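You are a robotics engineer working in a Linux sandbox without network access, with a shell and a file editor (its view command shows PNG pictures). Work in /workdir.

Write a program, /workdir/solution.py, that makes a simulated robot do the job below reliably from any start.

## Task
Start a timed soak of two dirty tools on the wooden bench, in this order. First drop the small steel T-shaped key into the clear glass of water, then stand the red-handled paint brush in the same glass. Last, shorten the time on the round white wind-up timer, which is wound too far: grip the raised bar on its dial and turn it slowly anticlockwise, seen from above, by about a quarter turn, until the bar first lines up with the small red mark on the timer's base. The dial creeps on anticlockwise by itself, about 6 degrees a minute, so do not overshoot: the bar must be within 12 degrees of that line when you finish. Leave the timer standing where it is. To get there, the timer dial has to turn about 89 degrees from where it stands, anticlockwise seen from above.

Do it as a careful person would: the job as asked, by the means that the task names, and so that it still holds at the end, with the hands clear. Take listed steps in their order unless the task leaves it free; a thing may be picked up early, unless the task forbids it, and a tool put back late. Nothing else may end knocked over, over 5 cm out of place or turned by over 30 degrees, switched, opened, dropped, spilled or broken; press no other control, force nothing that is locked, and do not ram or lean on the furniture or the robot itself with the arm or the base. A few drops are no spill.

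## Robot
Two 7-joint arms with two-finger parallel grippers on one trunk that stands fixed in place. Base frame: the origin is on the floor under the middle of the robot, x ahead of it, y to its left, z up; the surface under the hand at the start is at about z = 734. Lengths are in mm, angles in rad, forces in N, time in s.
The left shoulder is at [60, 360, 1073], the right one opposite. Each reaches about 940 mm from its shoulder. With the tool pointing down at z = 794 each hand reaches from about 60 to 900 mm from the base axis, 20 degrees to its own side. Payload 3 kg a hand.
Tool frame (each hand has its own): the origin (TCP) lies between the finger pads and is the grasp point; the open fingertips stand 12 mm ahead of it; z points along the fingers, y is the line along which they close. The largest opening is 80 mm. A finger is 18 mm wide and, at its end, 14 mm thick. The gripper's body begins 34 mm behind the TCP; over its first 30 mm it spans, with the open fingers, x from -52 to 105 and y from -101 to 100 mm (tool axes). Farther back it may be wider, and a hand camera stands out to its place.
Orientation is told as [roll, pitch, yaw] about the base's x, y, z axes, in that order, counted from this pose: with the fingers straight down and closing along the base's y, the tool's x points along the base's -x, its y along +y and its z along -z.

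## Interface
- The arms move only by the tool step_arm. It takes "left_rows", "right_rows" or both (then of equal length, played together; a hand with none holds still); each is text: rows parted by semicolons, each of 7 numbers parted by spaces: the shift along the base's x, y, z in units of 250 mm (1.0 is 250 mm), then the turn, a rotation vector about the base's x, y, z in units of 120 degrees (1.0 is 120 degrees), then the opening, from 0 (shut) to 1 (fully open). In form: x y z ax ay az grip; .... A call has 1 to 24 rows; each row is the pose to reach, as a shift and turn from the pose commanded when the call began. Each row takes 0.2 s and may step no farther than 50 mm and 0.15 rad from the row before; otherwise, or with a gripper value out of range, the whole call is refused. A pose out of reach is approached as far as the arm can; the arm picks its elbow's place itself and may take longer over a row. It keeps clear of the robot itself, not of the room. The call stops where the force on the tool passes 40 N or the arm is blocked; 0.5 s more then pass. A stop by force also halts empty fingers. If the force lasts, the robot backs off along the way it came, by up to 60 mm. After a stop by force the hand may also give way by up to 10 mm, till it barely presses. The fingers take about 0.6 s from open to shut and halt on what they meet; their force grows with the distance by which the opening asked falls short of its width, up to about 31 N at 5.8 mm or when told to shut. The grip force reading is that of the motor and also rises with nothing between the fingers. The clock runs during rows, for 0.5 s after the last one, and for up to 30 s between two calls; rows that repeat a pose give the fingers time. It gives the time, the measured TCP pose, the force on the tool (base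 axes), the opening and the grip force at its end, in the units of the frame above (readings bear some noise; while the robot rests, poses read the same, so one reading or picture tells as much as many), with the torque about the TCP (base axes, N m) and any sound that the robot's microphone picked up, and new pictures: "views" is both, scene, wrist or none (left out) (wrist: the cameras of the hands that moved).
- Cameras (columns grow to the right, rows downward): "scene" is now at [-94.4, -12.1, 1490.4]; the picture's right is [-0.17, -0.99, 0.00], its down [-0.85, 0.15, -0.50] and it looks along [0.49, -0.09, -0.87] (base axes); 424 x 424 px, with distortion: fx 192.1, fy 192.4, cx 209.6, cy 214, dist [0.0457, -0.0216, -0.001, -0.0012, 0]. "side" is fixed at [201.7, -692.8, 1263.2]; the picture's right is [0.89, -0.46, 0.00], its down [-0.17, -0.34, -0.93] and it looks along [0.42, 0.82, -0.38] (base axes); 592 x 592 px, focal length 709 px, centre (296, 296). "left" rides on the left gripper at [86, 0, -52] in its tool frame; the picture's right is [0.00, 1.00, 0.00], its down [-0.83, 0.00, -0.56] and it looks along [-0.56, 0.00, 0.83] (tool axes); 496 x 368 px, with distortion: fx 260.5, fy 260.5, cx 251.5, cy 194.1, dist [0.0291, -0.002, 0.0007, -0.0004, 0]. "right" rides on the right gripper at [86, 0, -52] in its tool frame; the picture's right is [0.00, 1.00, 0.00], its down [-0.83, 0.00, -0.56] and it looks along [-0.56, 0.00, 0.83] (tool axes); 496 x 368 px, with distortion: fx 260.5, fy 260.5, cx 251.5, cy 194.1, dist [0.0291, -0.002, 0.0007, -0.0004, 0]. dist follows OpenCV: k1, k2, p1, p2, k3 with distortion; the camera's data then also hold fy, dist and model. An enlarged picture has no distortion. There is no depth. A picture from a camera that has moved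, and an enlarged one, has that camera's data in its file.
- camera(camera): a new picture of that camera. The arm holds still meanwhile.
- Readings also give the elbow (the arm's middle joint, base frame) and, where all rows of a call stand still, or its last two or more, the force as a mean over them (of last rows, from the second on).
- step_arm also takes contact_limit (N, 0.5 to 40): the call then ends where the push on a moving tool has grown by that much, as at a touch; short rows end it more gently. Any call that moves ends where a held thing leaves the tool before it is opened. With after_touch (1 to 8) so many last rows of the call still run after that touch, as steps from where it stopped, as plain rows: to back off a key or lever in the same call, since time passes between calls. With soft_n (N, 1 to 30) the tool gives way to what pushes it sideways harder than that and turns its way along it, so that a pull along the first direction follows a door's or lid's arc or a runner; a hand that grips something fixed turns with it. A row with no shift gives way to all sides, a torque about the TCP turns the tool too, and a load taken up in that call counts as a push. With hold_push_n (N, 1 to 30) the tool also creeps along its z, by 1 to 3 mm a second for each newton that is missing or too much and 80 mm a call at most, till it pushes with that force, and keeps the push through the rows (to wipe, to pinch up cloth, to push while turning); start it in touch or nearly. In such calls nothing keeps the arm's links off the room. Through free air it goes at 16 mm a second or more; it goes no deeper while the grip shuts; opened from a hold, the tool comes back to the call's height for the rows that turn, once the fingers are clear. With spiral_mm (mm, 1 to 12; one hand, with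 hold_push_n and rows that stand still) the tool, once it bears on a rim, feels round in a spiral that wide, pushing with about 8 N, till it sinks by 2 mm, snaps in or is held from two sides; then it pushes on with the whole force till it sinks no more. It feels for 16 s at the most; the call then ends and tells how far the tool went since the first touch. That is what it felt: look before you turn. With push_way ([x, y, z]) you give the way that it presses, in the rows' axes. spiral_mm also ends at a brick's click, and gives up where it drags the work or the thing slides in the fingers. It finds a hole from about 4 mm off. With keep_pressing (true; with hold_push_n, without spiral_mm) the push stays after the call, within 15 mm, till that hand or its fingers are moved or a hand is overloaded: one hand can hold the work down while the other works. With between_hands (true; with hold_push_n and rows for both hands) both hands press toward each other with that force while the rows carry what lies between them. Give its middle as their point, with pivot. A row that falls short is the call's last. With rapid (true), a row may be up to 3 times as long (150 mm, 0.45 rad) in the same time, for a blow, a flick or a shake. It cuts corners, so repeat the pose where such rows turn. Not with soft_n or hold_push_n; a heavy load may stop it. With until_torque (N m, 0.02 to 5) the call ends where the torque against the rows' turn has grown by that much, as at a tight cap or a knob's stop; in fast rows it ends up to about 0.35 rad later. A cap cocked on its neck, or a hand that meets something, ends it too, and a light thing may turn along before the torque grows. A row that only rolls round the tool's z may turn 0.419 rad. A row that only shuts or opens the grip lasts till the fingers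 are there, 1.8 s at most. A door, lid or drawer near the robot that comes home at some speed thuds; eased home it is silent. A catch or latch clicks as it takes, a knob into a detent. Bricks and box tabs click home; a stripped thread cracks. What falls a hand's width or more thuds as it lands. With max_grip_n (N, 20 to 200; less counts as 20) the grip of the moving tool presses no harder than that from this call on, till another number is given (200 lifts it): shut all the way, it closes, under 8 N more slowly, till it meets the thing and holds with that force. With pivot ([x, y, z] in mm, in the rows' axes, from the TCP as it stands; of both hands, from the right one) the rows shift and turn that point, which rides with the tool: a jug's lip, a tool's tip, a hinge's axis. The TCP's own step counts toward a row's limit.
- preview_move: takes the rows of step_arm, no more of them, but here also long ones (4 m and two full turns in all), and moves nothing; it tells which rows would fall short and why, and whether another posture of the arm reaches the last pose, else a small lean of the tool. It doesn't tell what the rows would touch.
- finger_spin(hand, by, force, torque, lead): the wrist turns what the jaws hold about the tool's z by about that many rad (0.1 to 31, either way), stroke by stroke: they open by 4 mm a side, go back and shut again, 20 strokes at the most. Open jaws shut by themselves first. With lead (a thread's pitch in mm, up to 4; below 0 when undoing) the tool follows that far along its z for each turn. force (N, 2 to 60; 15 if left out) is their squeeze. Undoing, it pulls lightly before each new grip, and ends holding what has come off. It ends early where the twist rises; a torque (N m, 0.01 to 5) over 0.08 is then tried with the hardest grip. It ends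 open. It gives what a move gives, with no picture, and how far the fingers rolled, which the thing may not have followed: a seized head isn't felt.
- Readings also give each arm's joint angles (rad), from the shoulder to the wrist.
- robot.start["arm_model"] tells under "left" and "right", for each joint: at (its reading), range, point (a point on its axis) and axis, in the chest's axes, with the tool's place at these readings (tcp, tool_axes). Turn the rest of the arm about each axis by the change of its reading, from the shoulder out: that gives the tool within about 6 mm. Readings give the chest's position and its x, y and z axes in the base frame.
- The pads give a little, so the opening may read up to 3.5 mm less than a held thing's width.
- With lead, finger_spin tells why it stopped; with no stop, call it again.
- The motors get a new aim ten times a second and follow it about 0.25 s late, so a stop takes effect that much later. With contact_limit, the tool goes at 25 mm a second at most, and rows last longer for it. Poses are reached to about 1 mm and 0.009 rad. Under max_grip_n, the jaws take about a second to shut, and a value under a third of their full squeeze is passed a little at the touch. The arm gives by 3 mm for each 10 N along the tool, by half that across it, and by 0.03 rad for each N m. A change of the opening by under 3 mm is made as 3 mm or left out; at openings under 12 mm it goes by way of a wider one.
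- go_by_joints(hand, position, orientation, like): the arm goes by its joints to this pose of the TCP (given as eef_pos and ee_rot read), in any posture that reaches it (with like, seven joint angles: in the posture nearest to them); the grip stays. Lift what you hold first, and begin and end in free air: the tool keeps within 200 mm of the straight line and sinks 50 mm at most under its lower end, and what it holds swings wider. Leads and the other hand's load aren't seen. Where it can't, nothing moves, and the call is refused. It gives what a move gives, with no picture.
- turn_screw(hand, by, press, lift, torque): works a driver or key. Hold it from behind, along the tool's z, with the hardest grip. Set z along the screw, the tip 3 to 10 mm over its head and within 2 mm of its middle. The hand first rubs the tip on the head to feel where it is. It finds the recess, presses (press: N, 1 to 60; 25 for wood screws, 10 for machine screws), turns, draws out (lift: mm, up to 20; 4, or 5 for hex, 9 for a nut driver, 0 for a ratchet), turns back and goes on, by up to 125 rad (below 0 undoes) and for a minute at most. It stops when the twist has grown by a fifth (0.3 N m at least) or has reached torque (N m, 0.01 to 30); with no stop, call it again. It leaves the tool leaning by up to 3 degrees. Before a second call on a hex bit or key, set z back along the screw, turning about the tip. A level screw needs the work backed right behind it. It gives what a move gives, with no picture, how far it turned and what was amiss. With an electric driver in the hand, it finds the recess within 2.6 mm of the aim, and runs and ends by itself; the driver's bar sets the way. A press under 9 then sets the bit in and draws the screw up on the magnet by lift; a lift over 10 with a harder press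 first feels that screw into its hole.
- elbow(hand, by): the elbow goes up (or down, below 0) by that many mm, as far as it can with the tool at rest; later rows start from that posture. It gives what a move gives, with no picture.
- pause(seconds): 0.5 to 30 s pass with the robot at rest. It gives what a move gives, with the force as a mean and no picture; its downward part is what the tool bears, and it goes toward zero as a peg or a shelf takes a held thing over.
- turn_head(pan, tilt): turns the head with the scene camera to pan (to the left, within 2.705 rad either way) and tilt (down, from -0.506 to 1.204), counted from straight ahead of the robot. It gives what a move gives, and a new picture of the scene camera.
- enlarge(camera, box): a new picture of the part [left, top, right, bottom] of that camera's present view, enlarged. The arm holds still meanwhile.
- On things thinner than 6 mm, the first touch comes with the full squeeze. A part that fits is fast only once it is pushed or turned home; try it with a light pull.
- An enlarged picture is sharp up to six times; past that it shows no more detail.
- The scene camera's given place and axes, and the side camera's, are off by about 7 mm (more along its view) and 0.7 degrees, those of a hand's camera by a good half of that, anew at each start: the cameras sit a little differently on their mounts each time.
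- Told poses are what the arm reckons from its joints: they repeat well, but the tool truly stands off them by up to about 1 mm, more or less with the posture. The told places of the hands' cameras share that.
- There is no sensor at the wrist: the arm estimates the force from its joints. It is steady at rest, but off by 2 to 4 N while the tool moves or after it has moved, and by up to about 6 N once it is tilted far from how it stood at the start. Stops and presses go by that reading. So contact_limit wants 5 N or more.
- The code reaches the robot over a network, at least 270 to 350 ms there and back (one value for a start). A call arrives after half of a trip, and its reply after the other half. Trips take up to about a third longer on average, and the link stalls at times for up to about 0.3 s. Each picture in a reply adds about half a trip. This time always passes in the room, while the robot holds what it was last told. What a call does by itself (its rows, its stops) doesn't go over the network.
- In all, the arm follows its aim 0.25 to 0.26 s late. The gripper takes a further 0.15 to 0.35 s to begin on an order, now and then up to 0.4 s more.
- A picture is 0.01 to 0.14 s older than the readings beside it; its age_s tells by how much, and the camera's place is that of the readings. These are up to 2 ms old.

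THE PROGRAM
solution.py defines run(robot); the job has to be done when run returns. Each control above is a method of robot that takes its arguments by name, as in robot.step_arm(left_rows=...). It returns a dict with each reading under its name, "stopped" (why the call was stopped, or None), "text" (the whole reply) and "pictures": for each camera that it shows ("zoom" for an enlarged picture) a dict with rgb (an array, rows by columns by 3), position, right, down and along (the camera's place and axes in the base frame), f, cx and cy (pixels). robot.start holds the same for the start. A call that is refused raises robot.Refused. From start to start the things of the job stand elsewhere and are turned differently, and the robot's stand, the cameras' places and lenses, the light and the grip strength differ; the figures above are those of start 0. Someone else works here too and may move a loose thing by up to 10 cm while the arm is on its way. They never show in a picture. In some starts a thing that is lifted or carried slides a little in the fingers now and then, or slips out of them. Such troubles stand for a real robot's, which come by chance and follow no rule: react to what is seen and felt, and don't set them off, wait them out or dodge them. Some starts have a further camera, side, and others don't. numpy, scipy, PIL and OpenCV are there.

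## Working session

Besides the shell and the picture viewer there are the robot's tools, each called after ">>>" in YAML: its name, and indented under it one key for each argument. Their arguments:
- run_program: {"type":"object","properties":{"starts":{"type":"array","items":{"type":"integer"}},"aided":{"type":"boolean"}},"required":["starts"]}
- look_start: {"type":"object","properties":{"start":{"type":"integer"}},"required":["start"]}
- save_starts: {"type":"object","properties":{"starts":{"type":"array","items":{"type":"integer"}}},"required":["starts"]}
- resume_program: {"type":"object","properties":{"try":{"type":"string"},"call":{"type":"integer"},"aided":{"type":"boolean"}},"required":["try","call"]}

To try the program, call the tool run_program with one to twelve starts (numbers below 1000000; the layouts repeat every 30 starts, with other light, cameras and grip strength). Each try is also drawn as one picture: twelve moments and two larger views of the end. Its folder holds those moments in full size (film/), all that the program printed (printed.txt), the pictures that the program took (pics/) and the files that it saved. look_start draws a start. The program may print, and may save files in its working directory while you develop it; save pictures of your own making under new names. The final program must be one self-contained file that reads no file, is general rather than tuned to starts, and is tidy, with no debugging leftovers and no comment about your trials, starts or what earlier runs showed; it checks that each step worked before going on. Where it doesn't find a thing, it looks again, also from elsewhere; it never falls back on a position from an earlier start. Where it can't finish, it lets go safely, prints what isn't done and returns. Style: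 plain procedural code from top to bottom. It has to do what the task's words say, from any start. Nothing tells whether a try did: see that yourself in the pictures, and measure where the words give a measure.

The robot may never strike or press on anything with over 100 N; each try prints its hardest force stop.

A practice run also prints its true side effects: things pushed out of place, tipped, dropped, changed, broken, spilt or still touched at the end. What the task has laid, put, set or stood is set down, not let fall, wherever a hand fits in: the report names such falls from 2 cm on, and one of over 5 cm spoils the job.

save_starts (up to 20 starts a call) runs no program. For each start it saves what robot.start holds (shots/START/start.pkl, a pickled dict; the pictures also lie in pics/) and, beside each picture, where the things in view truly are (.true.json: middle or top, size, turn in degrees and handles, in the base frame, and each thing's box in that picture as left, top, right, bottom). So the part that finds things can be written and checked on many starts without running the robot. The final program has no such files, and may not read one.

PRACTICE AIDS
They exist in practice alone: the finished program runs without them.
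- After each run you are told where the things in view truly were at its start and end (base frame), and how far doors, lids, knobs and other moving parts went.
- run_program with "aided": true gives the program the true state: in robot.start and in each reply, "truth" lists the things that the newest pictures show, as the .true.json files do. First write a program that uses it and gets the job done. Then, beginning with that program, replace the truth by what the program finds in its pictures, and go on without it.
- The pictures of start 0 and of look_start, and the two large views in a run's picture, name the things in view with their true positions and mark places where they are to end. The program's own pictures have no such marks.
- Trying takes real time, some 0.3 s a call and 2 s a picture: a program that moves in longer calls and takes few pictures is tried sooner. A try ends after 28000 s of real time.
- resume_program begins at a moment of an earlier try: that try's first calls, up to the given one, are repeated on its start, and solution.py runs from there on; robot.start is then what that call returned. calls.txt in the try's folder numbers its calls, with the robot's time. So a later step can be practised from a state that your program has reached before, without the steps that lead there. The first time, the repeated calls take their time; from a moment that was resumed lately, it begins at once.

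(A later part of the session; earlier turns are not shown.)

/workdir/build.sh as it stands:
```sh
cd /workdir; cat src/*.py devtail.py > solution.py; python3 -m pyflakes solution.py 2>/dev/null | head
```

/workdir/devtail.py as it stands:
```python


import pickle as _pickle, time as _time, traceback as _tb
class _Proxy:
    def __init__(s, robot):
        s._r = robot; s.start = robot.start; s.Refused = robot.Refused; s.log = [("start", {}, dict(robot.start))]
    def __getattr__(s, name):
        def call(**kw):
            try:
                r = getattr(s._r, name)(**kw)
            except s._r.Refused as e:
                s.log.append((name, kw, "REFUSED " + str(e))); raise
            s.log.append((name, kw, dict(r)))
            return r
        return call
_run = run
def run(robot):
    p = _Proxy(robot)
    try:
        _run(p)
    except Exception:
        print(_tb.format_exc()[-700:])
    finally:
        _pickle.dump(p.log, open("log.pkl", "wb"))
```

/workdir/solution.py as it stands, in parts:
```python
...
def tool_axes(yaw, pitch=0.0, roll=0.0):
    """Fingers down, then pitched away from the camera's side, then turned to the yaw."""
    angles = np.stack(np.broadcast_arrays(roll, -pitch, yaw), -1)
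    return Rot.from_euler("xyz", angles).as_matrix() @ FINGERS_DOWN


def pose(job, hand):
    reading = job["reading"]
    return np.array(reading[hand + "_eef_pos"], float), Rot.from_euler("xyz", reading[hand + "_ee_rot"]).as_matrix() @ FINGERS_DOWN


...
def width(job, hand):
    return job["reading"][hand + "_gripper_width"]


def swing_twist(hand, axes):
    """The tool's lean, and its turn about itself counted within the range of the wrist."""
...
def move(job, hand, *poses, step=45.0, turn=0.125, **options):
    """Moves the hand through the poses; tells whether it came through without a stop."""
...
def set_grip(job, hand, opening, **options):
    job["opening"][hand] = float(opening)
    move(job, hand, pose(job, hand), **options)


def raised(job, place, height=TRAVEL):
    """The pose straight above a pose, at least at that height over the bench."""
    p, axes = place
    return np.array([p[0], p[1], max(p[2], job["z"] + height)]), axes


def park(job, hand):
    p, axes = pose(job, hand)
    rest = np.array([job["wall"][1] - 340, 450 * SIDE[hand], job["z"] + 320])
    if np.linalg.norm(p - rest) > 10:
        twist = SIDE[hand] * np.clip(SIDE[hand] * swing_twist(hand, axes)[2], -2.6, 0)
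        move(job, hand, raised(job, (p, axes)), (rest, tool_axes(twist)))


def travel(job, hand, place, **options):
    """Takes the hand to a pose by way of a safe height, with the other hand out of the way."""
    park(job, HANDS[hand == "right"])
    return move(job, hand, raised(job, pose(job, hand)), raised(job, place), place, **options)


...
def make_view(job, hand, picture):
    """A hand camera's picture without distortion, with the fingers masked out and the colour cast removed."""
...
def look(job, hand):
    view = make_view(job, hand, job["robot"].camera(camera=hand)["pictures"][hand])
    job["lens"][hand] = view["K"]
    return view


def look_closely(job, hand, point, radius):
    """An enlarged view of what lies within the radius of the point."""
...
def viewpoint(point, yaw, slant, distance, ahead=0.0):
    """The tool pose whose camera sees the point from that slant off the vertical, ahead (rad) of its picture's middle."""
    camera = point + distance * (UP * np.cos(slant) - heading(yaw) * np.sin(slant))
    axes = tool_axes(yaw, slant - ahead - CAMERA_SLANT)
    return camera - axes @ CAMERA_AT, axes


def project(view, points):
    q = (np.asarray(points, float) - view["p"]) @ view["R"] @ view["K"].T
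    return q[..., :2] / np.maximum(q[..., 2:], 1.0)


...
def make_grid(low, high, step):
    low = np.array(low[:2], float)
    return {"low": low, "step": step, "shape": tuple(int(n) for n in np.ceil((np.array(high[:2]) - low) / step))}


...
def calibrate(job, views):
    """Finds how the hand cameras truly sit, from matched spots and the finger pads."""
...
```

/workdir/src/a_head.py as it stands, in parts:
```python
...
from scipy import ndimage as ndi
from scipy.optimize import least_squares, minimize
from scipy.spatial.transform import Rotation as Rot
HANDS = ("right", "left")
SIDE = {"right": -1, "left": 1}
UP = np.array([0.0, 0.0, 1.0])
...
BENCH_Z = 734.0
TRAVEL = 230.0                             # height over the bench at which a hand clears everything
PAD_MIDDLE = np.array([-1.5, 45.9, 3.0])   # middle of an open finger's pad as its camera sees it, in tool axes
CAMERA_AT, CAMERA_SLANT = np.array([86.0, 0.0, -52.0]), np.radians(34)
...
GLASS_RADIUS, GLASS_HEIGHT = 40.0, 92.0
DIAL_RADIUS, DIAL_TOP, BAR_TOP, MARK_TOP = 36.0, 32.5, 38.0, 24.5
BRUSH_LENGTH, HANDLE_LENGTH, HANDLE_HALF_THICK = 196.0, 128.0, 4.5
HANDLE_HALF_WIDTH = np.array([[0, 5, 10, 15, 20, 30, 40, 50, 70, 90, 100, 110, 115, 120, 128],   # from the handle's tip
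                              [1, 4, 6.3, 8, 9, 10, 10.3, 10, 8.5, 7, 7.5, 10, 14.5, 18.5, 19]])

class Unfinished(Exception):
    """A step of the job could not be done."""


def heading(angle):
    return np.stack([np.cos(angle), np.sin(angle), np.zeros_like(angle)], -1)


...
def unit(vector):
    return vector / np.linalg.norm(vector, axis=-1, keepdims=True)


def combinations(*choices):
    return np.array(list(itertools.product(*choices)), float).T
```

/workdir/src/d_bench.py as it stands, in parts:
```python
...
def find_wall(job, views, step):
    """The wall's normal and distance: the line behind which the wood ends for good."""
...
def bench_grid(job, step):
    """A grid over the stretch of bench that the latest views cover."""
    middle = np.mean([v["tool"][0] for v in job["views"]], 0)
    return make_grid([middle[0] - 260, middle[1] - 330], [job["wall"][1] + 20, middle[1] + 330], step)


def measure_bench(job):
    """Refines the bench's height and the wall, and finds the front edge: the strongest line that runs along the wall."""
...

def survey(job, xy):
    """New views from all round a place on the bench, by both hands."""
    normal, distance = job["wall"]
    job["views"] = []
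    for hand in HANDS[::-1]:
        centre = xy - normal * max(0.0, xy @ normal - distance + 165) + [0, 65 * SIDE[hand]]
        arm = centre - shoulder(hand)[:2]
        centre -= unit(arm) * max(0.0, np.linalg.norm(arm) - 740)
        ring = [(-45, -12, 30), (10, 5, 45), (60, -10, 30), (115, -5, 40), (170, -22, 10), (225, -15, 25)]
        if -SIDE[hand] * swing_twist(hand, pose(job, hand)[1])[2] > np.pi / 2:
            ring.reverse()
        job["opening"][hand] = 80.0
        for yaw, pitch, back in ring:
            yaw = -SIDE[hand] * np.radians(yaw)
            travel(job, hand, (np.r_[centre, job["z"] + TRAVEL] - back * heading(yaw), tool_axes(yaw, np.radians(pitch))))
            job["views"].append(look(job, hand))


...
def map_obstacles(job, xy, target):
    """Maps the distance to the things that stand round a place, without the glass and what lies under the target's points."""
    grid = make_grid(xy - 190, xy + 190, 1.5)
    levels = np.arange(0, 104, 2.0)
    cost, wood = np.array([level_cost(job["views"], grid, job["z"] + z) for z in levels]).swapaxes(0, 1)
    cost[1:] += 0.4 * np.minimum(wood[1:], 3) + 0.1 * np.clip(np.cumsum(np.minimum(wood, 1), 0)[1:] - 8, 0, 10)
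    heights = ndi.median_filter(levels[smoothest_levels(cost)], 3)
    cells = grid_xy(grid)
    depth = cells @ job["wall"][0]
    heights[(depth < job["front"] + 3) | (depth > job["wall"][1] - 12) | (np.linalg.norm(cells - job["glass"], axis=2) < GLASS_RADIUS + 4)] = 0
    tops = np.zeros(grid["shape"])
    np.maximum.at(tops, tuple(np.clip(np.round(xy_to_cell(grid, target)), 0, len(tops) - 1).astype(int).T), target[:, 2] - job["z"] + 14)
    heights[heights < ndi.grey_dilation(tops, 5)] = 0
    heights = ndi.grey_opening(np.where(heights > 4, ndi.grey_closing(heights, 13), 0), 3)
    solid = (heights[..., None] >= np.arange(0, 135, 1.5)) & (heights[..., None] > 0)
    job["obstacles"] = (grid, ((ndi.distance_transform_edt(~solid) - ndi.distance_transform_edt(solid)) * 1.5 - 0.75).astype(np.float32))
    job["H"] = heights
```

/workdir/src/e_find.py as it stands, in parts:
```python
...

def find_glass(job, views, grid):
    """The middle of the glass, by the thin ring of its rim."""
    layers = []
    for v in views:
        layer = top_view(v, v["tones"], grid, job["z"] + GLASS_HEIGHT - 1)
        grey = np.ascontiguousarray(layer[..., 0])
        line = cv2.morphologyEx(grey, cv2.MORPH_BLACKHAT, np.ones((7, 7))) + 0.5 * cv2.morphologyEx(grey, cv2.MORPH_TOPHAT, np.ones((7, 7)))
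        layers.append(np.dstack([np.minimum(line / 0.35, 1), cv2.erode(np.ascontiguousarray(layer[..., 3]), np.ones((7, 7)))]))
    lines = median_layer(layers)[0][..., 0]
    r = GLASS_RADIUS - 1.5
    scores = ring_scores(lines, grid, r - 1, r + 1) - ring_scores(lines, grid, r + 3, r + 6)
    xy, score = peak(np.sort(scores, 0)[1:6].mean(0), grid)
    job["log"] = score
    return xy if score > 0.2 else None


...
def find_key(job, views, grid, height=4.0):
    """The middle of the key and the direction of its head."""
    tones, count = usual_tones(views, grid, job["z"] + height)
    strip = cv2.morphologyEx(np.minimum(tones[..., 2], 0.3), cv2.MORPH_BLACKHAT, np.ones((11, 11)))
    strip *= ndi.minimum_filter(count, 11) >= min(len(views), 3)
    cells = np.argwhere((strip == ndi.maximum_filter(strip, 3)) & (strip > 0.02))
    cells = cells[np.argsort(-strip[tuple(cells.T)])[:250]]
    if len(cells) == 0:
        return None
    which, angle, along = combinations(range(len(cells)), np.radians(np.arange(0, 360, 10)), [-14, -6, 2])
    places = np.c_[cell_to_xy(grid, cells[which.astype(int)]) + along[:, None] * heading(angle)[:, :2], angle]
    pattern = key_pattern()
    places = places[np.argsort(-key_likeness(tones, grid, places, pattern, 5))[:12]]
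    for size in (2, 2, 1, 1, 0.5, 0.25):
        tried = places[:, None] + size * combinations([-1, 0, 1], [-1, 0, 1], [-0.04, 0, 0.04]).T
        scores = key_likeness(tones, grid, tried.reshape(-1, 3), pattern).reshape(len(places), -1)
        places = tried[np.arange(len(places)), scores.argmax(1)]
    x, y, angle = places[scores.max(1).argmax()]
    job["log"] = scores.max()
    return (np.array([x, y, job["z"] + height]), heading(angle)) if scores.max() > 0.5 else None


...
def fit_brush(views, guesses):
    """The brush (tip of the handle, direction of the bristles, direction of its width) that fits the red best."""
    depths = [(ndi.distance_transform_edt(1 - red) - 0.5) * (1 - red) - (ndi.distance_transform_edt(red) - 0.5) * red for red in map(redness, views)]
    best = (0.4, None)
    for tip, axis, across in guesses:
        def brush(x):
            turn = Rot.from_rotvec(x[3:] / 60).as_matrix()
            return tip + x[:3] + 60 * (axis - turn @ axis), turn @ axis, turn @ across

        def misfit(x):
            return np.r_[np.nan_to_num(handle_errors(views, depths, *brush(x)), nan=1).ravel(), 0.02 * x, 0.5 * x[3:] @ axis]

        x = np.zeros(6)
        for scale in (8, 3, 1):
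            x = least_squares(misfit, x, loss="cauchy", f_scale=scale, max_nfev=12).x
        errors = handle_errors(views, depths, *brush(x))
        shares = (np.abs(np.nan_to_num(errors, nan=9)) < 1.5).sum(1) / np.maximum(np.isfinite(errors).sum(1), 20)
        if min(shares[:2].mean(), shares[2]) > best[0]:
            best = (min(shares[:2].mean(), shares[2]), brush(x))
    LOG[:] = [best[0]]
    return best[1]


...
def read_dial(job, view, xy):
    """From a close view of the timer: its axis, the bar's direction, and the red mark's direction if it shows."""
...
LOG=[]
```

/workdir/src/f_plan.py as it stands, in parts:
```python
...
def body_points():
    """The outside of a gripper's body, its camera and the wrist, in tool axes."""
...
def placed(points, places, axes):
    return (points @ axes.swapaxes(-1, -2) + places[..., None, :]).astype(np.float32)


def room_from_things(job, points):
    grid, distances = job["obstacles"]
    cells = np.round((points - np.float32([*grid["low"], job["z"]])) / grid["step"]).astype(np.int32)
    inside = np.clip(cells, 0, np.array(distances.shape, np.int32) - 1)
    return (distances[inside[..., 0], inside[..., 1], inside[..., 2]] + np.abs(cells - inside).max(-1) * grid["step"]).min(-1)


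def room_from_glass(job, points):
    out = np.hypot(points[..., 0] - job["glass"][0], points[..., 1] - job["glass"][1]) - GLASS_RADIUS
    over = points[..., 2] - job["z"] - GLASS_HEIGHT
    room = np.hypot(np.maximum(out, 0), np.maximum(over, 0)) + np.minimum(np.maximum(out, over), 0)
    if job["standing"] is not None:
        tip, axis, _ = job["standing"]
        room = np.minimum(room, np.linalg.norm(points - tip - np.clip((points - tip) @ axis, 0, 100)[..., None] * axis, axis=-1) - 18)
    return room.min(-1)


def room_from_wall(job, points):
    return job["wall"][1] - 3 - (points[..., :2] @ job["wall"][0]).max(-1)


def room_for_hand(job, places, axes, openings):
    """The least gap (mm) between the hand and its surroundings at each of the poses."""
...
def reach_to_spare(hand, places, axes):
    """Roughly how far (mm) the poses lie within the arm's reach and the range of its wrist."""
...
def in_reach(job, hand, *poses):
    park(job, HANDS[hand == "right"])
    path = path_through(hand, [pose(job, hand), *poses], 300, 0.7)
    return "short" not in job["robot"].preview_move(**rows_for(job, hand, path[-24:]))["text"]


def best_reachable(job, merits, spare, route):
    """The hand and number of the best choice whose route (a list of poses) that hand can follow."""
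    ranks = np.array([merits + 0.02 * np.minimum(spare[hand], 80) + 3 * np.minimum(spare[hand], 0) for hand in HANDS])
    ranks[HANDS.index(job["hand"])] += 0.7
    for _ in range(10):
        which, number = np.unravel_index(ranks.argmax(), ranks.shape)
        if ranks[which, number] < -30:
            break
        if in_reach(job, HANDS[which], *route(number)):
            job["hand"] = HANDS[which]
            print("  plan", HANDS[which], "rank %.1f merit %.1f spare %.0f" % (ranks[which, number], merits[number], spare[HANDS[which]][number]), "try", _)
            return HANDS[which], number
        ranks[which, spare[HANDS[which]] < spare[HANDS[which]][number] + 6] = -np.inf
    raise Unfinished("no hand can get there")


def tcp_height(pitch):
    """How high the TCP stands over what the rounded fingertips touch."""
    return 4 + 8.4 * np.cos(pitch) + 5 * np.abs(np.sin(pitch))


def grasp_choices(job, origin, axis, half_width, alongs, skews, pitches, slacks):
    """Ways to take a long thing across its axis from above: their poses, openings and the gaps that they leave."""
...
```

```bash
cd /workdir && cp -r src old/src_v1 && python3 - <<'EOF'
import re
def sub(f,a,b,n=1):
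    s=open(f).read(); assert s.count(a)>=1,(f,a); open(f,'w').write(s.replace(a,b) if n==0 else s.replace(a,b,n))
sub('src/a_head.py',"least_squares, minimize","least_squares")
sub('src/a_head.py',"PAD_MIDDLE =","CARRY = 300.0                              # the same for a hand from which the brush may hang\nPAD_MIDDLE =")
sub('src/d_bench.py','''    job["H"] = heights\n''','''    job["H"] = heights  # DEV\n''')
sub('src/e_find.py','''def find_glass(job, views, grid):
    """The middle of the glass, by the thin ring of its rim."""''','''def find_glass(job, views, grid, sectors=slice(1, 6)):
    """The middle of the glass, by the thin ring of its rim; the sectors that count are ranked from the faintest."""''')
sub('src/e_find.py',"np.sort(scores, 0)[1:6].mean(0), grid)","np.sort(scores, 0)[sectors].mean(0), grid)")
sub('src/e_find.py','''    job["log"] = score\n''','''    LOG[:] = [round(float(score), 2)]  # DEV\n''',0)
sub('src/e_find.py','''    job["log"] = scores.max()\n''','''    LOG[:] = [round(float(scores.max()), 2)]  # DEV\n''')
sub('src/e_find.py','''    LOG[:] = [best[0]]\n''','''    LOG[:] = [round(float(best[0]), 2)]  # DEV\n''')
sub('src/e_find.py','''\n\nLOG=[]''','''\n''')
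s=open('src/e_find.py').read().rstrip('\n')+'\n\n\n'; open('src/e_find.py','w').write(s)
sub('src/a_head.py',"class Unfinished","LOG = []  # DEV\nclass Unfinished")
sub('src/f_plan.py','''    out = np.hypot(points[..., 0] - job["glass"][0], points[..., 1] - job["glass"][1]) - GLASS_RADIUS
    over = points[..., 2] - job["z"] - GLASS_HEIGHT
    room = np.hypot(np.maximum(out, 0), np.maximum(over, 0)) + np.minimum(np.maximum(out, over), 0)
    if job["standing"] is not None:
        tip, axis, _ = job["standing"]
        room = np.minimum(room, np.linalg.norm(points - tip - np.clip((points - tip) @ axis, 0, 100)[..., None] * axis, axis=-1) - 18)
    return room.min(-1)
''','''    """The gap to the glass and to the handle that sticks out of it, taken as upright columns."""
    room = np.inf
    for x, y, top, radius in [(*job["glass"], job["z"] + GLASS_HEIGHT, GLASS_RADIUS), *job["handle"]]:
        out, over = np.hypot(points[..., 0] - x, points[..., 1] - y) - radius, points[..., 2] - top
        room = np.minimum(room, np.hypot(np.maximum(out, 0), np.maximum(over, 0)) + np.minimum(np.maximum(out, over), 0))
    return room.min(-1)
''')
sub('src/f_plan.py','''    park(job, HANDS[hand == "right"])
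    path = path_through''','''    path = path_through''')
sub('src/f_plan.py','''        if in_reach(job, HANDS[which], *route(number)):''','''        park(job, HANDS[1 - which])
        if in_reach(job, HANDS[which], *route(number)):''')
sub('src/f_plan.py','''            print("  plan", HANDS[which], "rank %.1f merit %.1f spare %.0f" % (ranks[which, number], merits[number], spare[HANDS[which]][number]), "try", _)''','''            note(HANDS[which][0], "m%.0f s%.0f" % (merits[number], spare[HANDS[which]][number]), "try%d" % _ if _ else "")  # DEV''')
sub('src/d_bench.py','''def survey(job, xy):
    """New views from all round a place on the bench, by both hands."""
    normal, distance = job["wall"]
    job["views"] = []
    for hand in HANDS[::-1]:
        centre = xy - normal * max(0.0, xy @ normal - distance + 165) + [0, 65 * SIDE[hand]]
''','''def survey(job, y):
    """New views from all round the stretch of bench at that y, by both hands."""
    normal, distance = job["wall"]
    job["views"] = []
    for hand in HANDS[::-1]:
        centre = (distance - 170) * normal + (y + 65 * SIDE[hand]) * np.array([-normal[1], normal[0]])
''')
sub('src/d_bench.py','''    middle = np.mean([v["tool"][0] for v in job["views"]], 0)
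    return make_grid([middle[0] - 260, middle[1] - 330]''','''    middle = np.mean([v["tool"][0] for v in job["views"]], 0)
    return make_grid([middle[0] - 260, middle[1] - 330]''')
EOF
cat > src/g_steps.py <<'EOF'
# What the three steps share

def search(job, finder, name):
    """Finds a thing in the latest views, or else in new ones from there and from either side."""
    for shift in (None, 0, 230, -230):
        if shift is not None:
            survey(job, job["focus"] + shift)
            note("SURVEY", name, shift)  # DEV
        found = finder(job, job["views"], bench_grid(job, 1.0)) if job["views"] else None
        if found is not None:
            return found
    raise Unfinished(f"the {name} was not found")


def look_anew(job, xy):
    """Forgets the views, so that the next search looks again between that place and the glass."""
    job["views"], job["focus"] = [], (xy[1] + job["glass"][1]) / 2


def look_at(job, hand, point, turn, slant, distance, height):
    """Points the hand's camera at the point, turned about that much from how it stands, with the TCP at that height at least."""
    wanted = swing_twist(hand, pose(job, hand)[1])[2] + turn
    yaws = sorted([wanted, *-SIDE[hand] * np.radians(np.arange(-50, 225, 15))], key=lambda yaw: abs(yaw - wanted))
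    for extra, yaw in itertools.product((0, 0.25), yaws):
        p, axes = raised(job, viewpoint(point, yaw, slant + extra, distance, np.radians(-10)), height)
        clear = room_from_wall(job, placed(np.vstack([body_points(), job["load"]]), p, axes)) > 15
        if clear and -1.2 < -SIDE[hand] * yaw < 4.0 and reach_to_spare(hand, p, axes) > 10:
            park(job, HANDS[hand == "right"])
            move(job, hand, raised(job, pose(job, hand), height), (p, axes), step=35)
            return


def locate_glass(job, hand, height):
    """Finds the glass again from above with this hand's camera, from other sides and from higher up if need be."""
    views = []
    for turn, distance in ((0, 150), (0.5, 270), (-1.2, 270), (2.2, 270), (1.2, 270)):
        look_at(job, hand, np.r_[job["glass"], job["z"] + GLASS_HEIGHT], turn, np.radians(20), distance, height)
        views.append(look(job, hand))
        found = find_glass(job, views, make_grid(job["glass"] - 170, job["glass"] + 170, 1.0))
        note("glass", found if found is None else found - job["glass"], LOG)  # DEV
        if found is not None:
            job["glass"] = found
            return
    raise Unfinished("the glass was not found")


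def glass_in_place(job, view):
    """Whether the view shows a good part of the rim where it was seen last."""
    found = find_glass(job, [view], make_grid(job["glass"] - 70, job["glass"] + 70, 1.0), slice(5, 8))
    note("rim", found if found is None else found - job["glass"], LOG)  # DEV
    return found is not None and np.linalg.norm(found - job["glass"]) < 6


def touch_down(job, hand, place, axes):
    """Lowers the hand until it touches or is a little below the place; gives how far above it it stopped."""
    move(job, hand, (place - 2.5 * UP, axes), step=10, contact_limit=6)
    note("touch %.1f" % (pose(job, hand)[0][2] - place[2]), "" if job["reading"]["stopped"] else "none")  # DEV
    return pose(job, hand)[0][2] - place[2]


def holds(job, hand):
    return job["opening"][hand] == 0 and width(job, hand) > 1.2


def choose_grasp(job, choices, merits, liked):
    """The hand, pose and opening of the best grasp in reach, and its number; the hand is brought over it, open."""
    poses = list(zip(choices["place"], choices["axes"]))
    spare = {hand: np.minimum(*[reach_to_spare(hand, choices["place"] + up * UP, choices["axes"]) for up in (0, 200)]) for hand in HANDS}
    hand, n = best_reachable(job, merits, spare, liked, lambda n: [raised(job, poses[n]), poses[n]])
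    note(*("%s%.0f" % (k[0], choices[k][n] * (57.3 if k in ("skew", "pitch", "yaw") else 1)) for k in ("along", "skew", "pitch", "yaw", "opening", "room")))  # DEV
    job["opening"][hand] = 80.0
    travel(job, hand, raised(job, poses[n], 130))
    return (hand, *poses[n], choices["opening"][n]), n


def pick_up(job, grasp, widths, height):
    """Takes hold of a thing from above and lifts the hand to that height; tells whether the thing is in it."""
    hand, place, axes, opening = job["grasp"] = grasp
    set_grip(job, hand, opening)
    move(job, hand, (np.r_[place[:2], pose(job, hand)[0][2]], axes))
    if touch_down(job, hand, place, axes) < 4:
        move(job, hand, (np.r_[place[:2], max(pose(job, hand)[0][2] + 0.8, place[2] - 1)], axes))
        set_grip(job, hand, 0, max_grip_n=200)
        note("w", width(job, hand), "F", job["reading"][hand + "_grip_force"])  # DEV
        if not widths[0] < width(job, hand) < widths[1]:
            set_grip(job, hand, opening)
    move(job, hand, (pose(job, hand)[0] + 30 * UP, axes), step=5)
    move(job, hand, raised(job, pose(job, hand), height), step=20)
    return holds(job, hand)


def put_back(job):
    """Sets a thing that is still held down where it was taken from."""
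    job["load"] = np.zeros((0, 3))
    if job["grasp"] is not None and holds(job, job["grasp"][0]):
        hand, place, axes, opening = job["grasp"]
        note("PUT BACK")  # DEV
        park(job, HANDS[hand == "right"])
        move(job, hand, raised(job, pose(job, hand), CARRY), raised(job, (place, axes), CARRY), step=25, turn=0.1)
        touch_down(job, hand, place + 2.5 * UP, axes)
        set_grip(job, hand, opening)
        move(job, hand, raised(job, pose(job, hand)), step=20)
    job["grasp"] = None


# The key

def find_key_anywhere(job, views, grid):
    """The key on the bench, or else in the glass or on top of something low."""
    for height in (4.0, 16.0, 28.0):
        found = find_key(job, views, grid, height)
        if found is not None:
            return found
    return None


def take_key(job, middle, axis, check):
    """Picks up the key across its shank; gives the hand and the key's middle and axis in tool axes, or None."""
    map_obstacles(job, middle[:2], middle + np.arange(-30, 31)[:, None] * axis)
    choices = grasp_choices(job, middle, axis, lambda along: 3.0, [-4, 4, 10], [*range(-40, 41, 10), *range(140, 221, 10)], range(-36, 37, 9), [4, 9])
    merits = np.minimum(choices["room"], 12) - 9 * choices["skew"] ** 2 - 7 * choices["pitch"] ** 2 - 0.1 * np.abs(choices["along"] - 4)
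    grasp, n = choose_grasp(job, choices, merits, {job["hand"]: 0.7})
    hand, place, axes, _ = grasp
    if check:
        seen = find_key(job, [look(job, hand)], make_grid(middle - 60, middle + 60, 1.0), middle[2] - job["z"])
        note("seen", seen and (seen[0] - middle)[:2], LOG)  # DEV
        if seen is None or np.linalg.norm(seen[0] - middle) > 5 or seen[1] @ axis < 0.99:
            return None
    if not pick_up(job, grasp, (1.2, 9.0), 140):
        return None
    direction = heading(choices["yaw"][n])
    return hand, (middle - place) @ direction * direction @ axes + (middle - place)[2] * axes[2], direction @ axes


def dropping_pose(job, hand, middle, axis):
    """A pose that holds the key aslant, with its lower end inside the rim, and lets the camera see the rim."""
    turn, pitch = combinations(np.radians(np.arange(-120, 121, 15)), np.radians(np.arange(-45, 1, 5)))
    yaw = swing_twist(hand, pose(job, hand)[1])[2] + turn
    axes = tool_axes(yaw, pitch)
    places = np.r_[job["glass"], job["z"] + GLASS_HEIGHT + 4] - axes @ middle
    body = placed(body_points(), places, axes)
    room = np.min([room_from_glass(job, body), room_from_wall(job, body), room_from_things(job, body), reach_to_spare(hand, places, axes)], 0)
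    best = np.argmax(np.minimum(room, 12) - 25 * np.abs(np.abs(axes[:, 2] @ axis) - 0.6) - np.abs(turn) - 20 * (np.abs(SIDE[hand] * yaw + 1.4) > 2.7))
    note("drop", np.degrees([turn[best], pitch[best]]), "r%.0f" % room[best])  # DEV
    return places[best], axes[best]


def drop_key(job, hand, middle, axis):
    """Carries the key to the glass and lets it go once the rim is seen round it."""
    for _ in range(3):
        locate_glass(job, hand, 140)
        if not holds(job, hand):
            return
        place, axes = dropping_pose(job, hand, middle, axis)
        move(job, hand, raised(job, (place, axes), 140), step=20)
        move(job, hand, (place, axes), step=10, contact_limit=6)
        if holds(job, hand) and np.linalg.norm(pose(job, hand)[0] - place) < 4 and glass_in_place(job, look(job, hand)):
            set_grip(job, hand, 20)
        move(job, hand, raised(job, pose(job, hand), 150), step=20)
        if not holds(job, hand):
            return


def key_in_glass(job, hand):
    """Looks down into the glass for the key."""
    bottom = np.r_[job["glass"], job["z"] + 16]
    job["opening"][hand] = 80.0
    for turn in (0, 0.8):
        look_at(job, hand, bottom, turn, np.radians(5), 230, 150)
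        view = look_closely(job, hand, bottom, 60)
        found = find_key(job, [view], make_grid(bottom - 50, bottom + 50, 1.0), 16.0)
        note("in", found and (found[0] - bottom)[:2], LOG)  # DEV
        if found is not None and np.linalg.norm(found[0] - bottom) < 20:
            return True
    return False


def soak_key(job):
    for attempt in range(5):
        job["glass"] = search(job, find_glass, "glass")
        middle, axis = search(job, find_key_anywhere, "key")
        note("\nKEY t%.0f" % job["reading"]["t"], middle, LOG)  # DEV
        if np.linalg.norm(middle[:2] - job["glass"]) < 20:
            return
        held = take_key(job, middle, axis, attempt == 0)
        if held is not None:
            drop_key(job, *held)
            put_back(job)
            if key_in_glass(job, held[0]):
                return
        look_anew(job, middle)
    raise Unfinished("the key did not get into the glass")


# The brush

def brush_points(tip, axis, across):
    along, side = combinations(np.arange(0, BRUSH_LENGTH, 1.5), np.linspace(-1, 1, 21))
    return tip + along[:, None] * axis + (side * np.interp(along, *HANDLE_HALF_WIDTH))[:, None] * across


def in_glass(job, brush):
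    """Whether the bristles are down in the glass and the handle sticks out of it."""
    tip, axis, _ = brush
    end = tip + BRUSH_LENGTH * axis - np.r_[job["glass"], job["z"]]
    note("end", end)  # DEV
    return np.hypot(*end[:2]) < GLASS_RADIUS + 5 and end[2] < 32 and axis[2] < -0.7


def take_brush(job, brush, check):
    """Picks up the brush near its handle's tip, with the bristles away from the camera; gives the hand and the brush in tool axes, or None."""
    tip, axis, _ = brush
    map_obstacles(job, (tip + 50 * axis)[:2], brush_points(*brush))
    choices = grasp_choices(job, tip, axis, lambda along: np.interp(along, *HANDLE_HALF_WIDTH), range(19, 55, 5), range(-24, 25, 4), range(-20, 21, 5), [1.5, 3, 6])
    swings = Rot.from_rotvec(choices["skew"][:, None] * UP).as_matrix()
    swung = placed(brush_points(*brush)[::23] - tip - choices["along"][:, None, None] * axis, choices["middle"], swings)
    merits = np.minimum(choices["room"], 8) + 0.15 * np.minimum(room_from_things(job, swung + 8 * UP), 5) - 8 * choices["skew"] ** 2 - 5 * choices["pitch"] ** 2
    grasp, n = choose_grasp(job, choices, merits, {HANDS[int(job["timer"][1] > job["glass"][1] + 100)]: 6.0})
    hand, place, axes, _ = grasp
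    if check:
        view = look(job, hand)
        seen = fit_brush([view], [brush])
        note("seen", seen and np.abs(project(view, brush_points(*seen)[10:1800:210]) - project(view, brush_points(*brush)[10:1800:210])).max().round(1), LOG)  # DEV
        if seen is None or np.abs(project(view, brush_points(*seen)[10:1800:210]) - project(view, brush_points(*brush)[10:1800:210])).max() > 9:
            return None
    if not pick_up(job, grasp, (6.0, 24.0), CARRY):
        return None
    direction = swings[n] @ axis @ axes
    held = ((choices["middle"][n] - place) @ axes * [1, 0, 1] - choices["along"][n] * direction, direction, np.array([0.0, 1.0, 0.0]))
    job["load"] = brush_points(*held)[::50]
    return hand, held


def holding_pose(held, bristles, lean_to, lean):
    """The tool pose that puts the end of the bristles there, with the brush leaning that way by that much, flat side down."""
    tip, axis, across = held
    across = unit(across - (across @ axis) * axis)
    down, side = -UP * np.cos(lean) - heading(lean_to) * np.sin(lean), heading(lean_to - np.pi / 2)
    axes = np.stack([down, side, np.cross(down, side)], -1) @ np.stack([axis, across, np.cross(axis, across)])
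    return bristles - axes @ (tip + BRUSH_LENGTH * axis), axes


def way_in(job, held, lean_to):
    """The poses that take the bristles from over the rim to the bottom of the glass, leaning more and more as the brush will at rest."""
    stages = ((GLASS_HEIGHT + 35, 0, 15), (GLASS_HEIGHT + 15, 0, 15), (60, 6, 18), (32, 12, 23), (7, 14, 25))
    return [holding_pose(held, np.r_[job["glass"], job["z"] + up] - back * heading(lean_to), lean_to, np.radians(lean)) for up, back, lean in stages]


def bring_over_glass(job, hand, held):
    """Turns the brush upright over the glass; gives the way it is to lean, which leaves room at the timer and the wall."""
    leans = np.radians(np.arange(-75, 76, 15))
    tips = job["glass"] + 90 * heading(leans)[:, :2]
    merits = (np.minimum(np.linalg.norm(tips - job["timer"], axis=1), 170) + 5 * np.minimum(job["wall"][1] - 50 - tips @ job["wall"][0], 0)
              - 10 * np.abs(leans + SIDE[hand] * 0.8))
    for lean_to in leans[np.argsort(-merits)]:
        poses = way_in(job, held, lean_to)
        spot = poses[0][0] - np.r_[job["wall"][0], 0] * max(0.0, 215 - room_from_wall(job, poses[0][0][None]))
        route = [(spot, pose(job, hand)[1]), (spot, poses[0][1]), poses[0]]
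        if in_reach(job, hand, *route, poses[-1]):
            note("lean %.0f" % np.degrees(lean_to))  # DEV
            move(job, hand, *route, step=25, turn=0.1)
            return lean_to
    raise Unfinished("the brush cannot be held upright over the glass")


def watch(job, hand, lean_to, attempt):
    """Brings this hand's camera to where it sees the glass and the brush over it from the side."""
    for side in np.roll(np.radians([115, 90, 135, 65]), -attempt):
        p, axes = viewpoint(np.r_[job["glass"], job["z"] + 150], lean_to - SIDE[hand] * side, np.radians(52), 345)
        job["opening"][hand] = 80.0
        if room_from_wall(job, placed(body_points(), p, axes)) > 15 and in_reach(job, hand, (p, axes)):
            note("watch %.0f" % np.degrees(side))  # DEV
            return move(job, hand, (p, axes))
    return False


def see_held_brush(job, hand, held):
    """How the brush sits in the hand now, in tool axes; None if it, or the glass under it, is not seen."""
    other = HANDS[hand == "right"]
    views, (p, axes) = [look(job, other), look(job, hand)], pose(job, hand)
    turns = [axes @ Rot.from_rotvec([0, angle, 0]).as_matrix() for angle in (0, 0.3, -0.3, 0.7, 1.2)]
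    seen = fit_brush(views, [(p + turn @ held[0], turn @ held[1], turn @ held[2]) for turn in turns])
    note("held", seen and (seen[0] + BRUSH_LENGTH * seen[1] - p) @ axes - held[0] - BRUSH_LENGTH * held[1], LOG)  # DEV
    if seen is None or not holds(job, hand) or not glass_in_place(job, look_closely(job, other, np.r_[job["glass"], job["z"] + GLASS_HEIGHT], 60)):
        return None
    return (seen[0] - p) @ axes, seen[1] @ axes, held[2]


def lower_brush(job, hand, held, lean_to):
    """Lowers the brush until it is seen standing on the bottom of the glass; gives it in tool axes then, or None."""
    for _ in range(5):
        held = see_held_brush(job, hand, held)
        if held is None:
            return None
        poses, (p, axes) = way_in(job, held, lean_to), pose(job, hand)
        end = held[0] + BRUSH_LENGTH * held[1]
        if np.linalg.norm((p + axes @ end)[:2] - job["glass"]) > 14:
            move(job, hand, poses[0], step=15, turn=0.08)
            continue
        move(job, hand, poses[1], step=10, turn=0.05)
        move(job, hand, *poses[2:], step=8, contact_limit=5)
        p, axes = pose(job, hand)
        note("low %.0f" % (p - poses[-1][0])[2], "" if job["reading"]["stopped"] else "none")  # DEV
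        seen = see_held_brush(job, hand, held)
        if seen is not None and in_glass(job, (p + axes @ seen[0], axes @ seen[1], None)):
            return seen
        move(job, hand, *[q for q in poses[::-1] if q[0][2] > p[2]], step=8)
    return None


def stand_brush(job, hand, held):
    """Stands the brush in the glass while the other hand watches; gives the brush as it is then seen, or None."""
    other = HANDS[hand == "right"]
    for attempt in range(3):
        locate_glass(job, hand, CARRY)
        if not holds(job, hand):
            return None
        lean_to = bring_over_glass(job, hand, held)
        if holds(job, hand) and watch(job, other, lean_to, attempt) and lower_brush(job, hand, held, lean_to) is not None:
            move(job, hand, (pose(job, hand)[0] + UP, pose(job, hand)[1]))
            set_grip(job, hand, 50)
            p, axes = pose(job, hand)
            move(job, hand, (p - 45 * axes[:, 2], axes), raised(job, (p - 45 * axes[:, 2], axes), TRAVEL + 30), step=20)
            down = -(0.83 * UP + 0.56 * heading(lean_to))
            end = np.r_[job["glass"], job["z"] + 14] - 21 * heading(lean_to)
            views = [look(job, other)]
            return fit_brush(views, [(end - BRUSH_LENGTH * down, down, heading(lean_to - np.pi / 2))])
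        if not holds(job, hand):
            return None
    return None


def soak_brush(job):
    for attempt in range(5):
        if not job["views"]:
            job["glass"] = search(job, find_glass, "glass")
        brush = search(job, find_brush, "brush")
        note("\nBRUSH t%.0f" % job["reading"]["t"], brush[0], LOG)  # DEV
        if not in_glass(job, brush):
            held = take_brush(job, brush, attempt == 0)
            standing = held and stand_brush(job, *held)
            note(LOG)  # DEV
            put_back(job)
            if standing is None or not in_glass(job, standing):
                look_anew(job, brush[0])
                continue
            brush = standing
        job["handle"] = [(*brush[0] + along * brush[1] + 8 * UP, 20) for along in range(0, 100, 15)]
        return
    raise Unfinished("the brush did not get into the glass")


# The timer

def read_timer(job):
    """The timer's axis, the bar's direction, and how far it is short of the red mark."""
    for attempt in range(3):
        for turn, slant in ((0, 3), (1.5, 8)):
            point = np.r_[job["timer"], job["z"] + DIAL_TOP]
            job["opening"][job["hand"]] = 80.0
            look_at(job, job["hand"], point, turn, np.radians(slant), 290, TRAVEL)
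            found = read_dial(job, look_closely(job, job["hand"], point, 52), job["timer"])
            note("\nDIAL t%.0f" % job["reading"]["t"], found and (found[0], np.degrees([found[1], found[2] or 0])))  # DEV
            if found is not None:
                job["timer"], bar, mark = found
                if mark is not None:
                    return bar, (mark - bar + np.pi / 4) % np.pi - np.pi / 4
        look_anew(job, job["timer"])
        job["timer"] = search(job, find_timer, "timer")
    raise Unfinished("the timer's bar and mark could not be made out")


def turning_poses(job, bar, by):
    """The hand, its opening and the poses with which to turn the bar by that much, or by as much of it as there is room for."""
    dial = np.r_[job["timer"], job["z"] + BAR_TOP] + (np.arange(37)[:, None, None] * heading(np.arange(0, 6.3, 0.05))).reshape(-1, 3)
    map_obstacles(job, job["timer"], dial)
    quarter, pitch, share = combinations(range(4), np.radians([0, -5, 5, -10, 10]), np.linspace(0, 1, 9))
    axes = tool_axes(bar + quarter * np.pi / 2 + by * share, pitch)
    places = np.c_[np.tile(job["timer"], (len(axes), 1)), job["z"] + DIAL_TOP + tcp_height(pitch)]
    openings = np.where(quarter % 2, 52.0, 22.0)
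    room = np.minimum.accumulate(room_for_hand(job, places, axes, openings).reshape(-1, 9), axis=1).ravel()
    merits = 1.5 * np.minimum(room, 8) + 16 * share - 4 * (quarter % 2) - 60 * pitch ** 2 - 100 * (share == 0)
    spare = {hand: np.minimum.accumulate(reach_to_spare(hand, places, axes).reshape(-1, 9), axis=1).ravel() for hand in HANDS}
    poses = list(zip(places, axes))
    hand, n = best_reachable(job, merits, spare, {job["hand"]: 0.7}, lambda n: [raised(job, poses[n - n % 9]), *poses[n - n % 9:n + 1]])
    note("q%d p%.0f sh%.1f r%.0f" % (quarter[n], np.degrees(pitch[n]), share[n], room[n]))  # DEV
    return hand, openings[n], poses[n - n % 9], poses[n]


def turn_dial(job, bar, by):
    """Grips the bar and turns it slowly, pressing the timer on the bench so that its base stays put."""
    hand, opening, (place, axes), (_, turned) = turning_poses(job, bar, by)
    job["opening"][hand] = opening
    travel(job, hand, raised(job, (place, axes), 130))
    move(job, hand, (np.r_[place[:2], pose(job, hand)[0][2]], axes))
    if touch_down(job, hand, place - 1.5 * UP, axes) < 4.5 and job["reading"]["stopped"]:
        move(job, hand, (np.r_[place[:2], pose(job, hand)[0][2] + 1], axes))
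        set_grip(job, hand, 0, max_grip_n=200)
        note("w", width(job, hand))  # DEV
        if opening - 21 < width(job, hand) < opening - 9:
            move(job, hand, *[pose(job, hand)] * 6, hold_push_n=30, keep_pressing=True)
            move(job, hand, (pose(job, hand)[0], turned), turn=0.04, hold_push_n=30, keep_pressing=True)
            note("T", job["reading"][hand + "_torque"][2], "F", job["reading"][hand + "_contact_force"], job["reading"]["stopped"] or "", "z%.1f" % (pose(job, hand)[0][2] - place[2]))  # DEV
            move(job, hand, (pose(job, hand)[0] + UP, pose(job, hand)[1]))
            note("F", job["reading"][hand + "_contact_force"], "z%.1f" % (pose(job, hand)[0][2] - place[2]))  # DEV
        set_grip(job, hand, opening)
    move(job, hand, (pose(job, hand)[0] + 20 * UP, pose(job, hand)[1]), step=10)
    move(job, hand, raised(job, pose(job, hand)))


def set_timer(job):
    for _ in range(6):
        bar, short = read_timer(job)
        if np.radians(-4) < short < np.radians(7):
            return
        creep = np.radians(1.5)
        turn_dial(job, bar + creep, short - creep - np.radians(2))
    raise Unfinished("the timer's bar did not get to its mark")


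EOF
cat > src/z_run.py <<'EOF'
# The job

def look_round(job):
    """Finds the wall, calibrates the cameras, measures the bench and finds the timer."""
    views = [make_view(job, hand, job["reading"]["pictures"][hand]) for hand in HANDS]
    for pitch in (0.3, -0.3, None):
        if find_wall(job, views, 4.0):
            break
        if pitch is None:
            raise Unfinished("the bench was not found")
        for hand in HANDS:
            move(job, hand, (pose(job, hand)[0] + [-60, 0, 20], tool_axes(0.0, pitch)))
            views.append(look(job, hand))
    survey(job, job["focus"])
    calibrate(job, job["views"])
    measure_bench(job)
    job["timer"] = search(job, find_timer, "timer")


def run(robot):
    job = {"robot": robot, "reading": robot.start, "opening": dict.fromkeys(HANDS, 80.0), "gain": {}, "lens": {},
           "mount": dict.fromkeys(HANDS, np.zeros(6)), "z": BENCH_Z, "focus": 15.0, "hand": "right",
           "grasp": None, "load": np.zeros((0, 3)), "handle": []}
    steps = [(look_round, "look over the bench"), (soak_key, "drop the key into the glass"),
             (soak_brush, "stand the brush in the glass"), (set_timer, "turn the timer's bar to the red mark")]
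    try:
        while steps:
            steps[0][0](job)
            steps.pop(0)
    except (Unfinished, robot.Refused) as reason:
        print(f"Not done, as {reason}:", "; ".join(name for _, name in steps))
    put_back(job)
    if "wall" in job:
        for hand in HANDS:
            park(job, hand)


EOF
python3 - <<'EOF'
def sub(f,a,b,n=1):
    s=open(f).read(); assert s.count(a)>=1,(f,a); open(f,'w').write(s.replace(a,b) if n==0 else s.replace(a,b,n))
sub('/workdir/src/f_plan.py','def best_reachable(job, merits, spare, route):','def best_reachable(job, merits, spare, liked, route):')
sub('/workdir/src/f_plan.py','''    ranks = np.array([merits + 0.02 * np.minimum(spare[hand], 80) + 3 * np.minimum(spare[hand], 0) for hand in HANDS])
    ranks[HANDS.index(job["hand"])] += 0.7
''','''    ranks = np.array([merits + liked.get(hand, 0) + 0.02 * np.minimum(spare[hand], 80) + 3 * np.minimum(spare[hand], 0) for hand in HANDS])
''')
sub('/workdir/src/a_head.py','LOG = []  # DEV\n','''LOG, NOTES = [], []  # DEV
def note(*a): NOTES.append(" ".join((np.array2string(x, precision=0, suppress_small=True, separator=",").replace(".", "").replace(" ", "") if isinstance(x, np.ndarray) else str(x)) for x in a if not (isinstance(x, str) and x == "")))  # DEV
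''')
sub('/workdir/devtail.py','''        _pickle.dump(p.log, open("log.pkl", "wb"))''','''        _pickle.dump(p.log, open("log.pkl", "wb"))
        open("notes.txt", "w").write("; ".join(NOTES) + "\\n")''')
EOF
sed -i 's/note("\\nDIAL t%.0f" % job\["reading"\]\["t"\], found and (found\[0\], np.degrees(\[found\[1\], found\[2\] or 0\])))/note("\\nDIAL t%.0f" % job["reading"]["t"], found and found[0], found and np.degrees([found[1], found[2] or 0]))/' src/g_steps.py; grep -n DIAL\ t src/g_steps.py; sh build.sh; python3 -c "import solution"; wc solution.py
```

```text
363:            note("\nDIAL t%.0f" % job["reading"]["t"], found and found[0], found and np.degrees([found[1], found[2] or 0]))  # DEV
 1211  8008 62419 solution.py
```

>>> run_program:
  starts: [150,110]
  aided: true

```text
start 150: the program ran to its end; ended at 289 s after 137 calls; force stops 0; side effects: none; picture: runs/013_start150/film.png
truly, at the start (base frame, mm): small steel t key middle [636.0, -59.0, 738.0], turned 86.0 degrees; glass tumbler middle [545.0, -58.0, 780.0], turned -90.0 degrees; medium red paint brush middle [591.0, 66.0, 741.0], turned 31.0 degrees; timer dial middle [667.0, -163.0, 763.0], turned to 268.8 degrees (shut 0.0, open 330.0); brown capacitor middle [640.0, -265.0, 757.0], turned -64.0 degrees; brown capacitor middle [649.0, -260.0, 757.0], turned -63.0 degrees; keyboard power slider middle [626.0, -245.0, 751.0], slid to 0.0 (shut 0.0, open 5.0); black keyboard middle [646.0, -321.0, 745.0], turned -63.0 degrees; black and red screwdriver middle [611.0, -432.0, 749.0], turned -53.0 degrees; green aaa battery middle [661.0, -250.0, 747.0], turned -63.0 degrees; grey aaa battery middle [641.0, -211.0, 747.0], turned -63.0 degrees; black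 webbing strap middle [566.0, 212.0, 743.0], its own corners [[564.0, 84.0, 735.0], [556.0, 244.0, 747.0], [537.0, 268.0, 741.0], [534.0, 91.0, 735.0]], 88% lying open; carriage guide rod middle [741.0, -345.0, 752.0], slid to 0.0 (shut 0.0, open 26.0); pale grey light switch middle [577.0, 248.0, 740.0], turned -73.0 degrees; round wind-up timer middle [667.0, -163.0, 747.0], turned -63.0 degrees; big led bulb middle [670.0, 65.0, 766.0], turned -76.0 degrees
truly, at the end (base frame, mm): small steel t key middle [544.0, -60.0, 750.0], turned 42.0 degrees; glass tumbler middle [545.0, -58.0, 780.0], turned -90.0 degrees; medium red paint brush middle [554.0, -25.0, 830.0], turned -103.0 degrees; timer dial middle [668.0, -163.0, 763.0], turned to 182.2 degrees (shut 0.0, open 330.0); junction box lid middle [532.0, -509.0, 758.0], turned -134.0 degrees; black aerial middle [520.0, 400.0, 740.0], turned -90.0 degrees; white junction box middle [529.0, -505.0, 745.0], turned -134.0 degrees; black and red screwdriver middle [611.0, -432.0, 749.0], turned -53.0 degrees; white card insert middle [580.0, 560.0, 763.0], turned -167.0 degrees; black trim bar middle [638.0, 507.0, 741.0], turned -159.0 degrees; blue plastic clip middle [549.0, -648.0, 744.0], turned -90.0 degrees; black keyboard middle [646.0, -321.0, 745.0], turned -63.0 degrees; pale grey light switch middle [577.0, 248.0, 740.0], turned -73.0 degrees; white power adapter middle [696.0, 421.0, 748.0], turned -90.0 degrees; clear case lid middle [702.0, -550.0, 760.0], turned to -0.0 degrees (shut 0.0, open 150.0); brown capacitor middle [640.0, -265.0, 757.0], turned -64.0 degrees
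truly, parts that move: timer dial turns from 0 (shut) to 330 (open) degrees: 268.8 at the start, 182.2 to 268.8 on the way, 182.2 at the end; keyboard power slider slides from 0 (shut) to 5 (open) mm: 0 at the start, 0 to 0 on the way, 0 at the end; carriage guide rod slides from 0 (shut) to 26 (open) mm: 0 at the start, 0 to 0 on the way, 0 at the end; clear case lid turns from 0 (shut) to 150 (open) degrees: -0 at the start, -0 to -0 on the way, -0 at the end; keyboard battery spring slides from 0 (shut) to 6 (open) mm: 2.6 at the start, 2.6 to 2.6 on the way, 2.6 at the end; perfume bottle sprayer slides from 0 (shut) to 2 (open) mm: -0 at the start, -0 to -0 on the way, -0 at the end

start 110: the program ran to its end; ended at 301 s after 148 calls; force stops 0; side effects: brush is still touched; picture: runs/013_start110/film.png
truly, at the start (base frame, mm): small steel t key middle [733.0, 33.0, 738.0], turned -99.0 degrees; glass tumbler middle [653.0, 5.0, 780.0], turned 168.0 degrees; medium red paint brush middle [691.0, 167.0, 741.0], turned 31.0 degrees; timer dial middle [767.0, -63.0, 763.0], turned to 268.9 degrees (shut 0.0, open 330.0); black webbing strap middle [666.0, 312.0, 743.0], its own corners [[664.0, 185.0, 735.0], [656.0, 345.0, 747.0], [637.0, 368.0, 741.0], [634.0, 192.0, 735.0]], 88% lying open; pale grey light switch middle [677.0, 348.0, 740.0], turned -73.0 degrees; black power adapter middle [701.0, 111.0, 749.0], turned 176.0 degrees; black and red screwdriver middle [711.0, -332.0, 749.0], turned -53.0 degrees; black aerial middle [620.0, 500.0, 740.0], turned -90.0 degrees; junction box lid middle [632.0, -409.0, 758.0], turned -134.0 degrees; brown capacitor middle [740.0, -165.0, 757.0], turned -64.0 degrees; keyboard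 power slider middle [726.0, -145.0, 751.0], slid to 0.0 (shut 0.0, open 5.0); big led bulb middle [770.0, 165.0, 766.0], turned -76.0 degrees; brown capacitor middle [749.0, -160.0, 757.0], turned -63.0 degrees; black keyboard middle [746.0, -221.0, 745.0], turned -63.0 degrees; white junction box middle [629.0, -405.0, 745.0], turned -134.0 degrees
truly, at the end (base frame, mm): small steel t key middle [651.0, 5.0, 748.0], turned 43.0 degrees; glass tumbler middle [653.0, 5.0, 780.0], turned 168.0 degrees; medium red paint brush middle [667.0, 31.0, 962.0], turned -65.0 degrees; timer dial middle [767.0, -63.0, 763.0], turned to 238.8 degrees (shut 0.0, open 330.0); black power adapter middle [701.0, 111.0, 749.0], turned 176.0 degrees; big led bulb middle [770.0, 167.0, 765.0], turned -76.0 degrees; black aerial middle [620.0, 500.0, 740.0], turned -90.0 degrees; round wind-up timer middle [767.0, -63.0, 747.0], turned -63.0 degrees; grey aaa battery middle [741.0, -111.0, 747.0], turned -63.0 degrees; pale grey light switch middle [677.0, 348.0, 740.0], turned -73.0 degrees; grey battery cover middle [840.0, 133.0, 741.0], turned -133.0 degrees; keyboard power slider middle [726.0, -145.0, 751.0], slid to 0.0 (shut 0.0, open 5.0); black webbing strap middle [666.0, 312.0, 743.0], its own corners [[664.0, 185.0, 735.0], [656.0, 345.0, 747.0], [637.0, 368.0, 741.0], [634.0, 192.0, 735.0]], 88% lying open; brown capacitor middle [749.0, -160.0, 757.0], turned -63.0 degrees; brown capacitor middle [740.0, -165.0, 757.0], turned -64.0 degrees; green aaa battery middle [761.0, -150.0, 747.0], turned -63.0 degrees
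truly, parts that move: timer dial turns from 0 (shut) to 330 (open) degrees: 268.9 at the start, 238.8 to 268.9 on the way, 238.8 at the end; keyboard power slider slides from 0 (shut) to 5 (open) mm: 0 at the start, 0 to 0 on the way, 0 at the end; clear case lid turns from 0 (shut) to 150 (open) degrees: -0 at the start, -0 to -0 on the way, -0 at the end; keyboard battery spring slides from 0 (shut) to 6 (open) mm: 2.6 at the start, 2.6 to 2.6 on the way, 2.6 at the end; carriage guide rod slides from 0 (shut) to 26 (open) mm: 0 at the start, 0 to 0 on the way, 0 at the end
Not done, as row 1 steps farther than a row can; nothing moved: stand the brush in the glass; turn the timer's bar to the red mark
 step=25, turn=0.1)
    ~~~~^^^^^^^^^^^^^^^^^^^^^^^^^^^^^^^^^^^^^^^^^^^^^^^^^^^^^^^^^^^^^^^^^^^^^^^^^^^^^^^^^^^^^^^^^^^^^^^^^^^^^^
  File "solution.py", line 101, in move
    job["reading"] = job["robot"].step_arm(**rows_for(job, hand, path[first:first + 22]), **options)
                     ~~~~~~~~~~~~~~~~~~~~~^^^^^^^^^^^^^^^^^^^^^^^^^^^^^^^^^^^^^^^^^^^^^^^^^^^^^^^^^^
  File "solution.py", line 1196, in call
    r = getattr(s._r, name)(**kw)
           ~~~~~~~~~~~~^^
Refused: row 1 steps farther than a row can; nothing moved
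```

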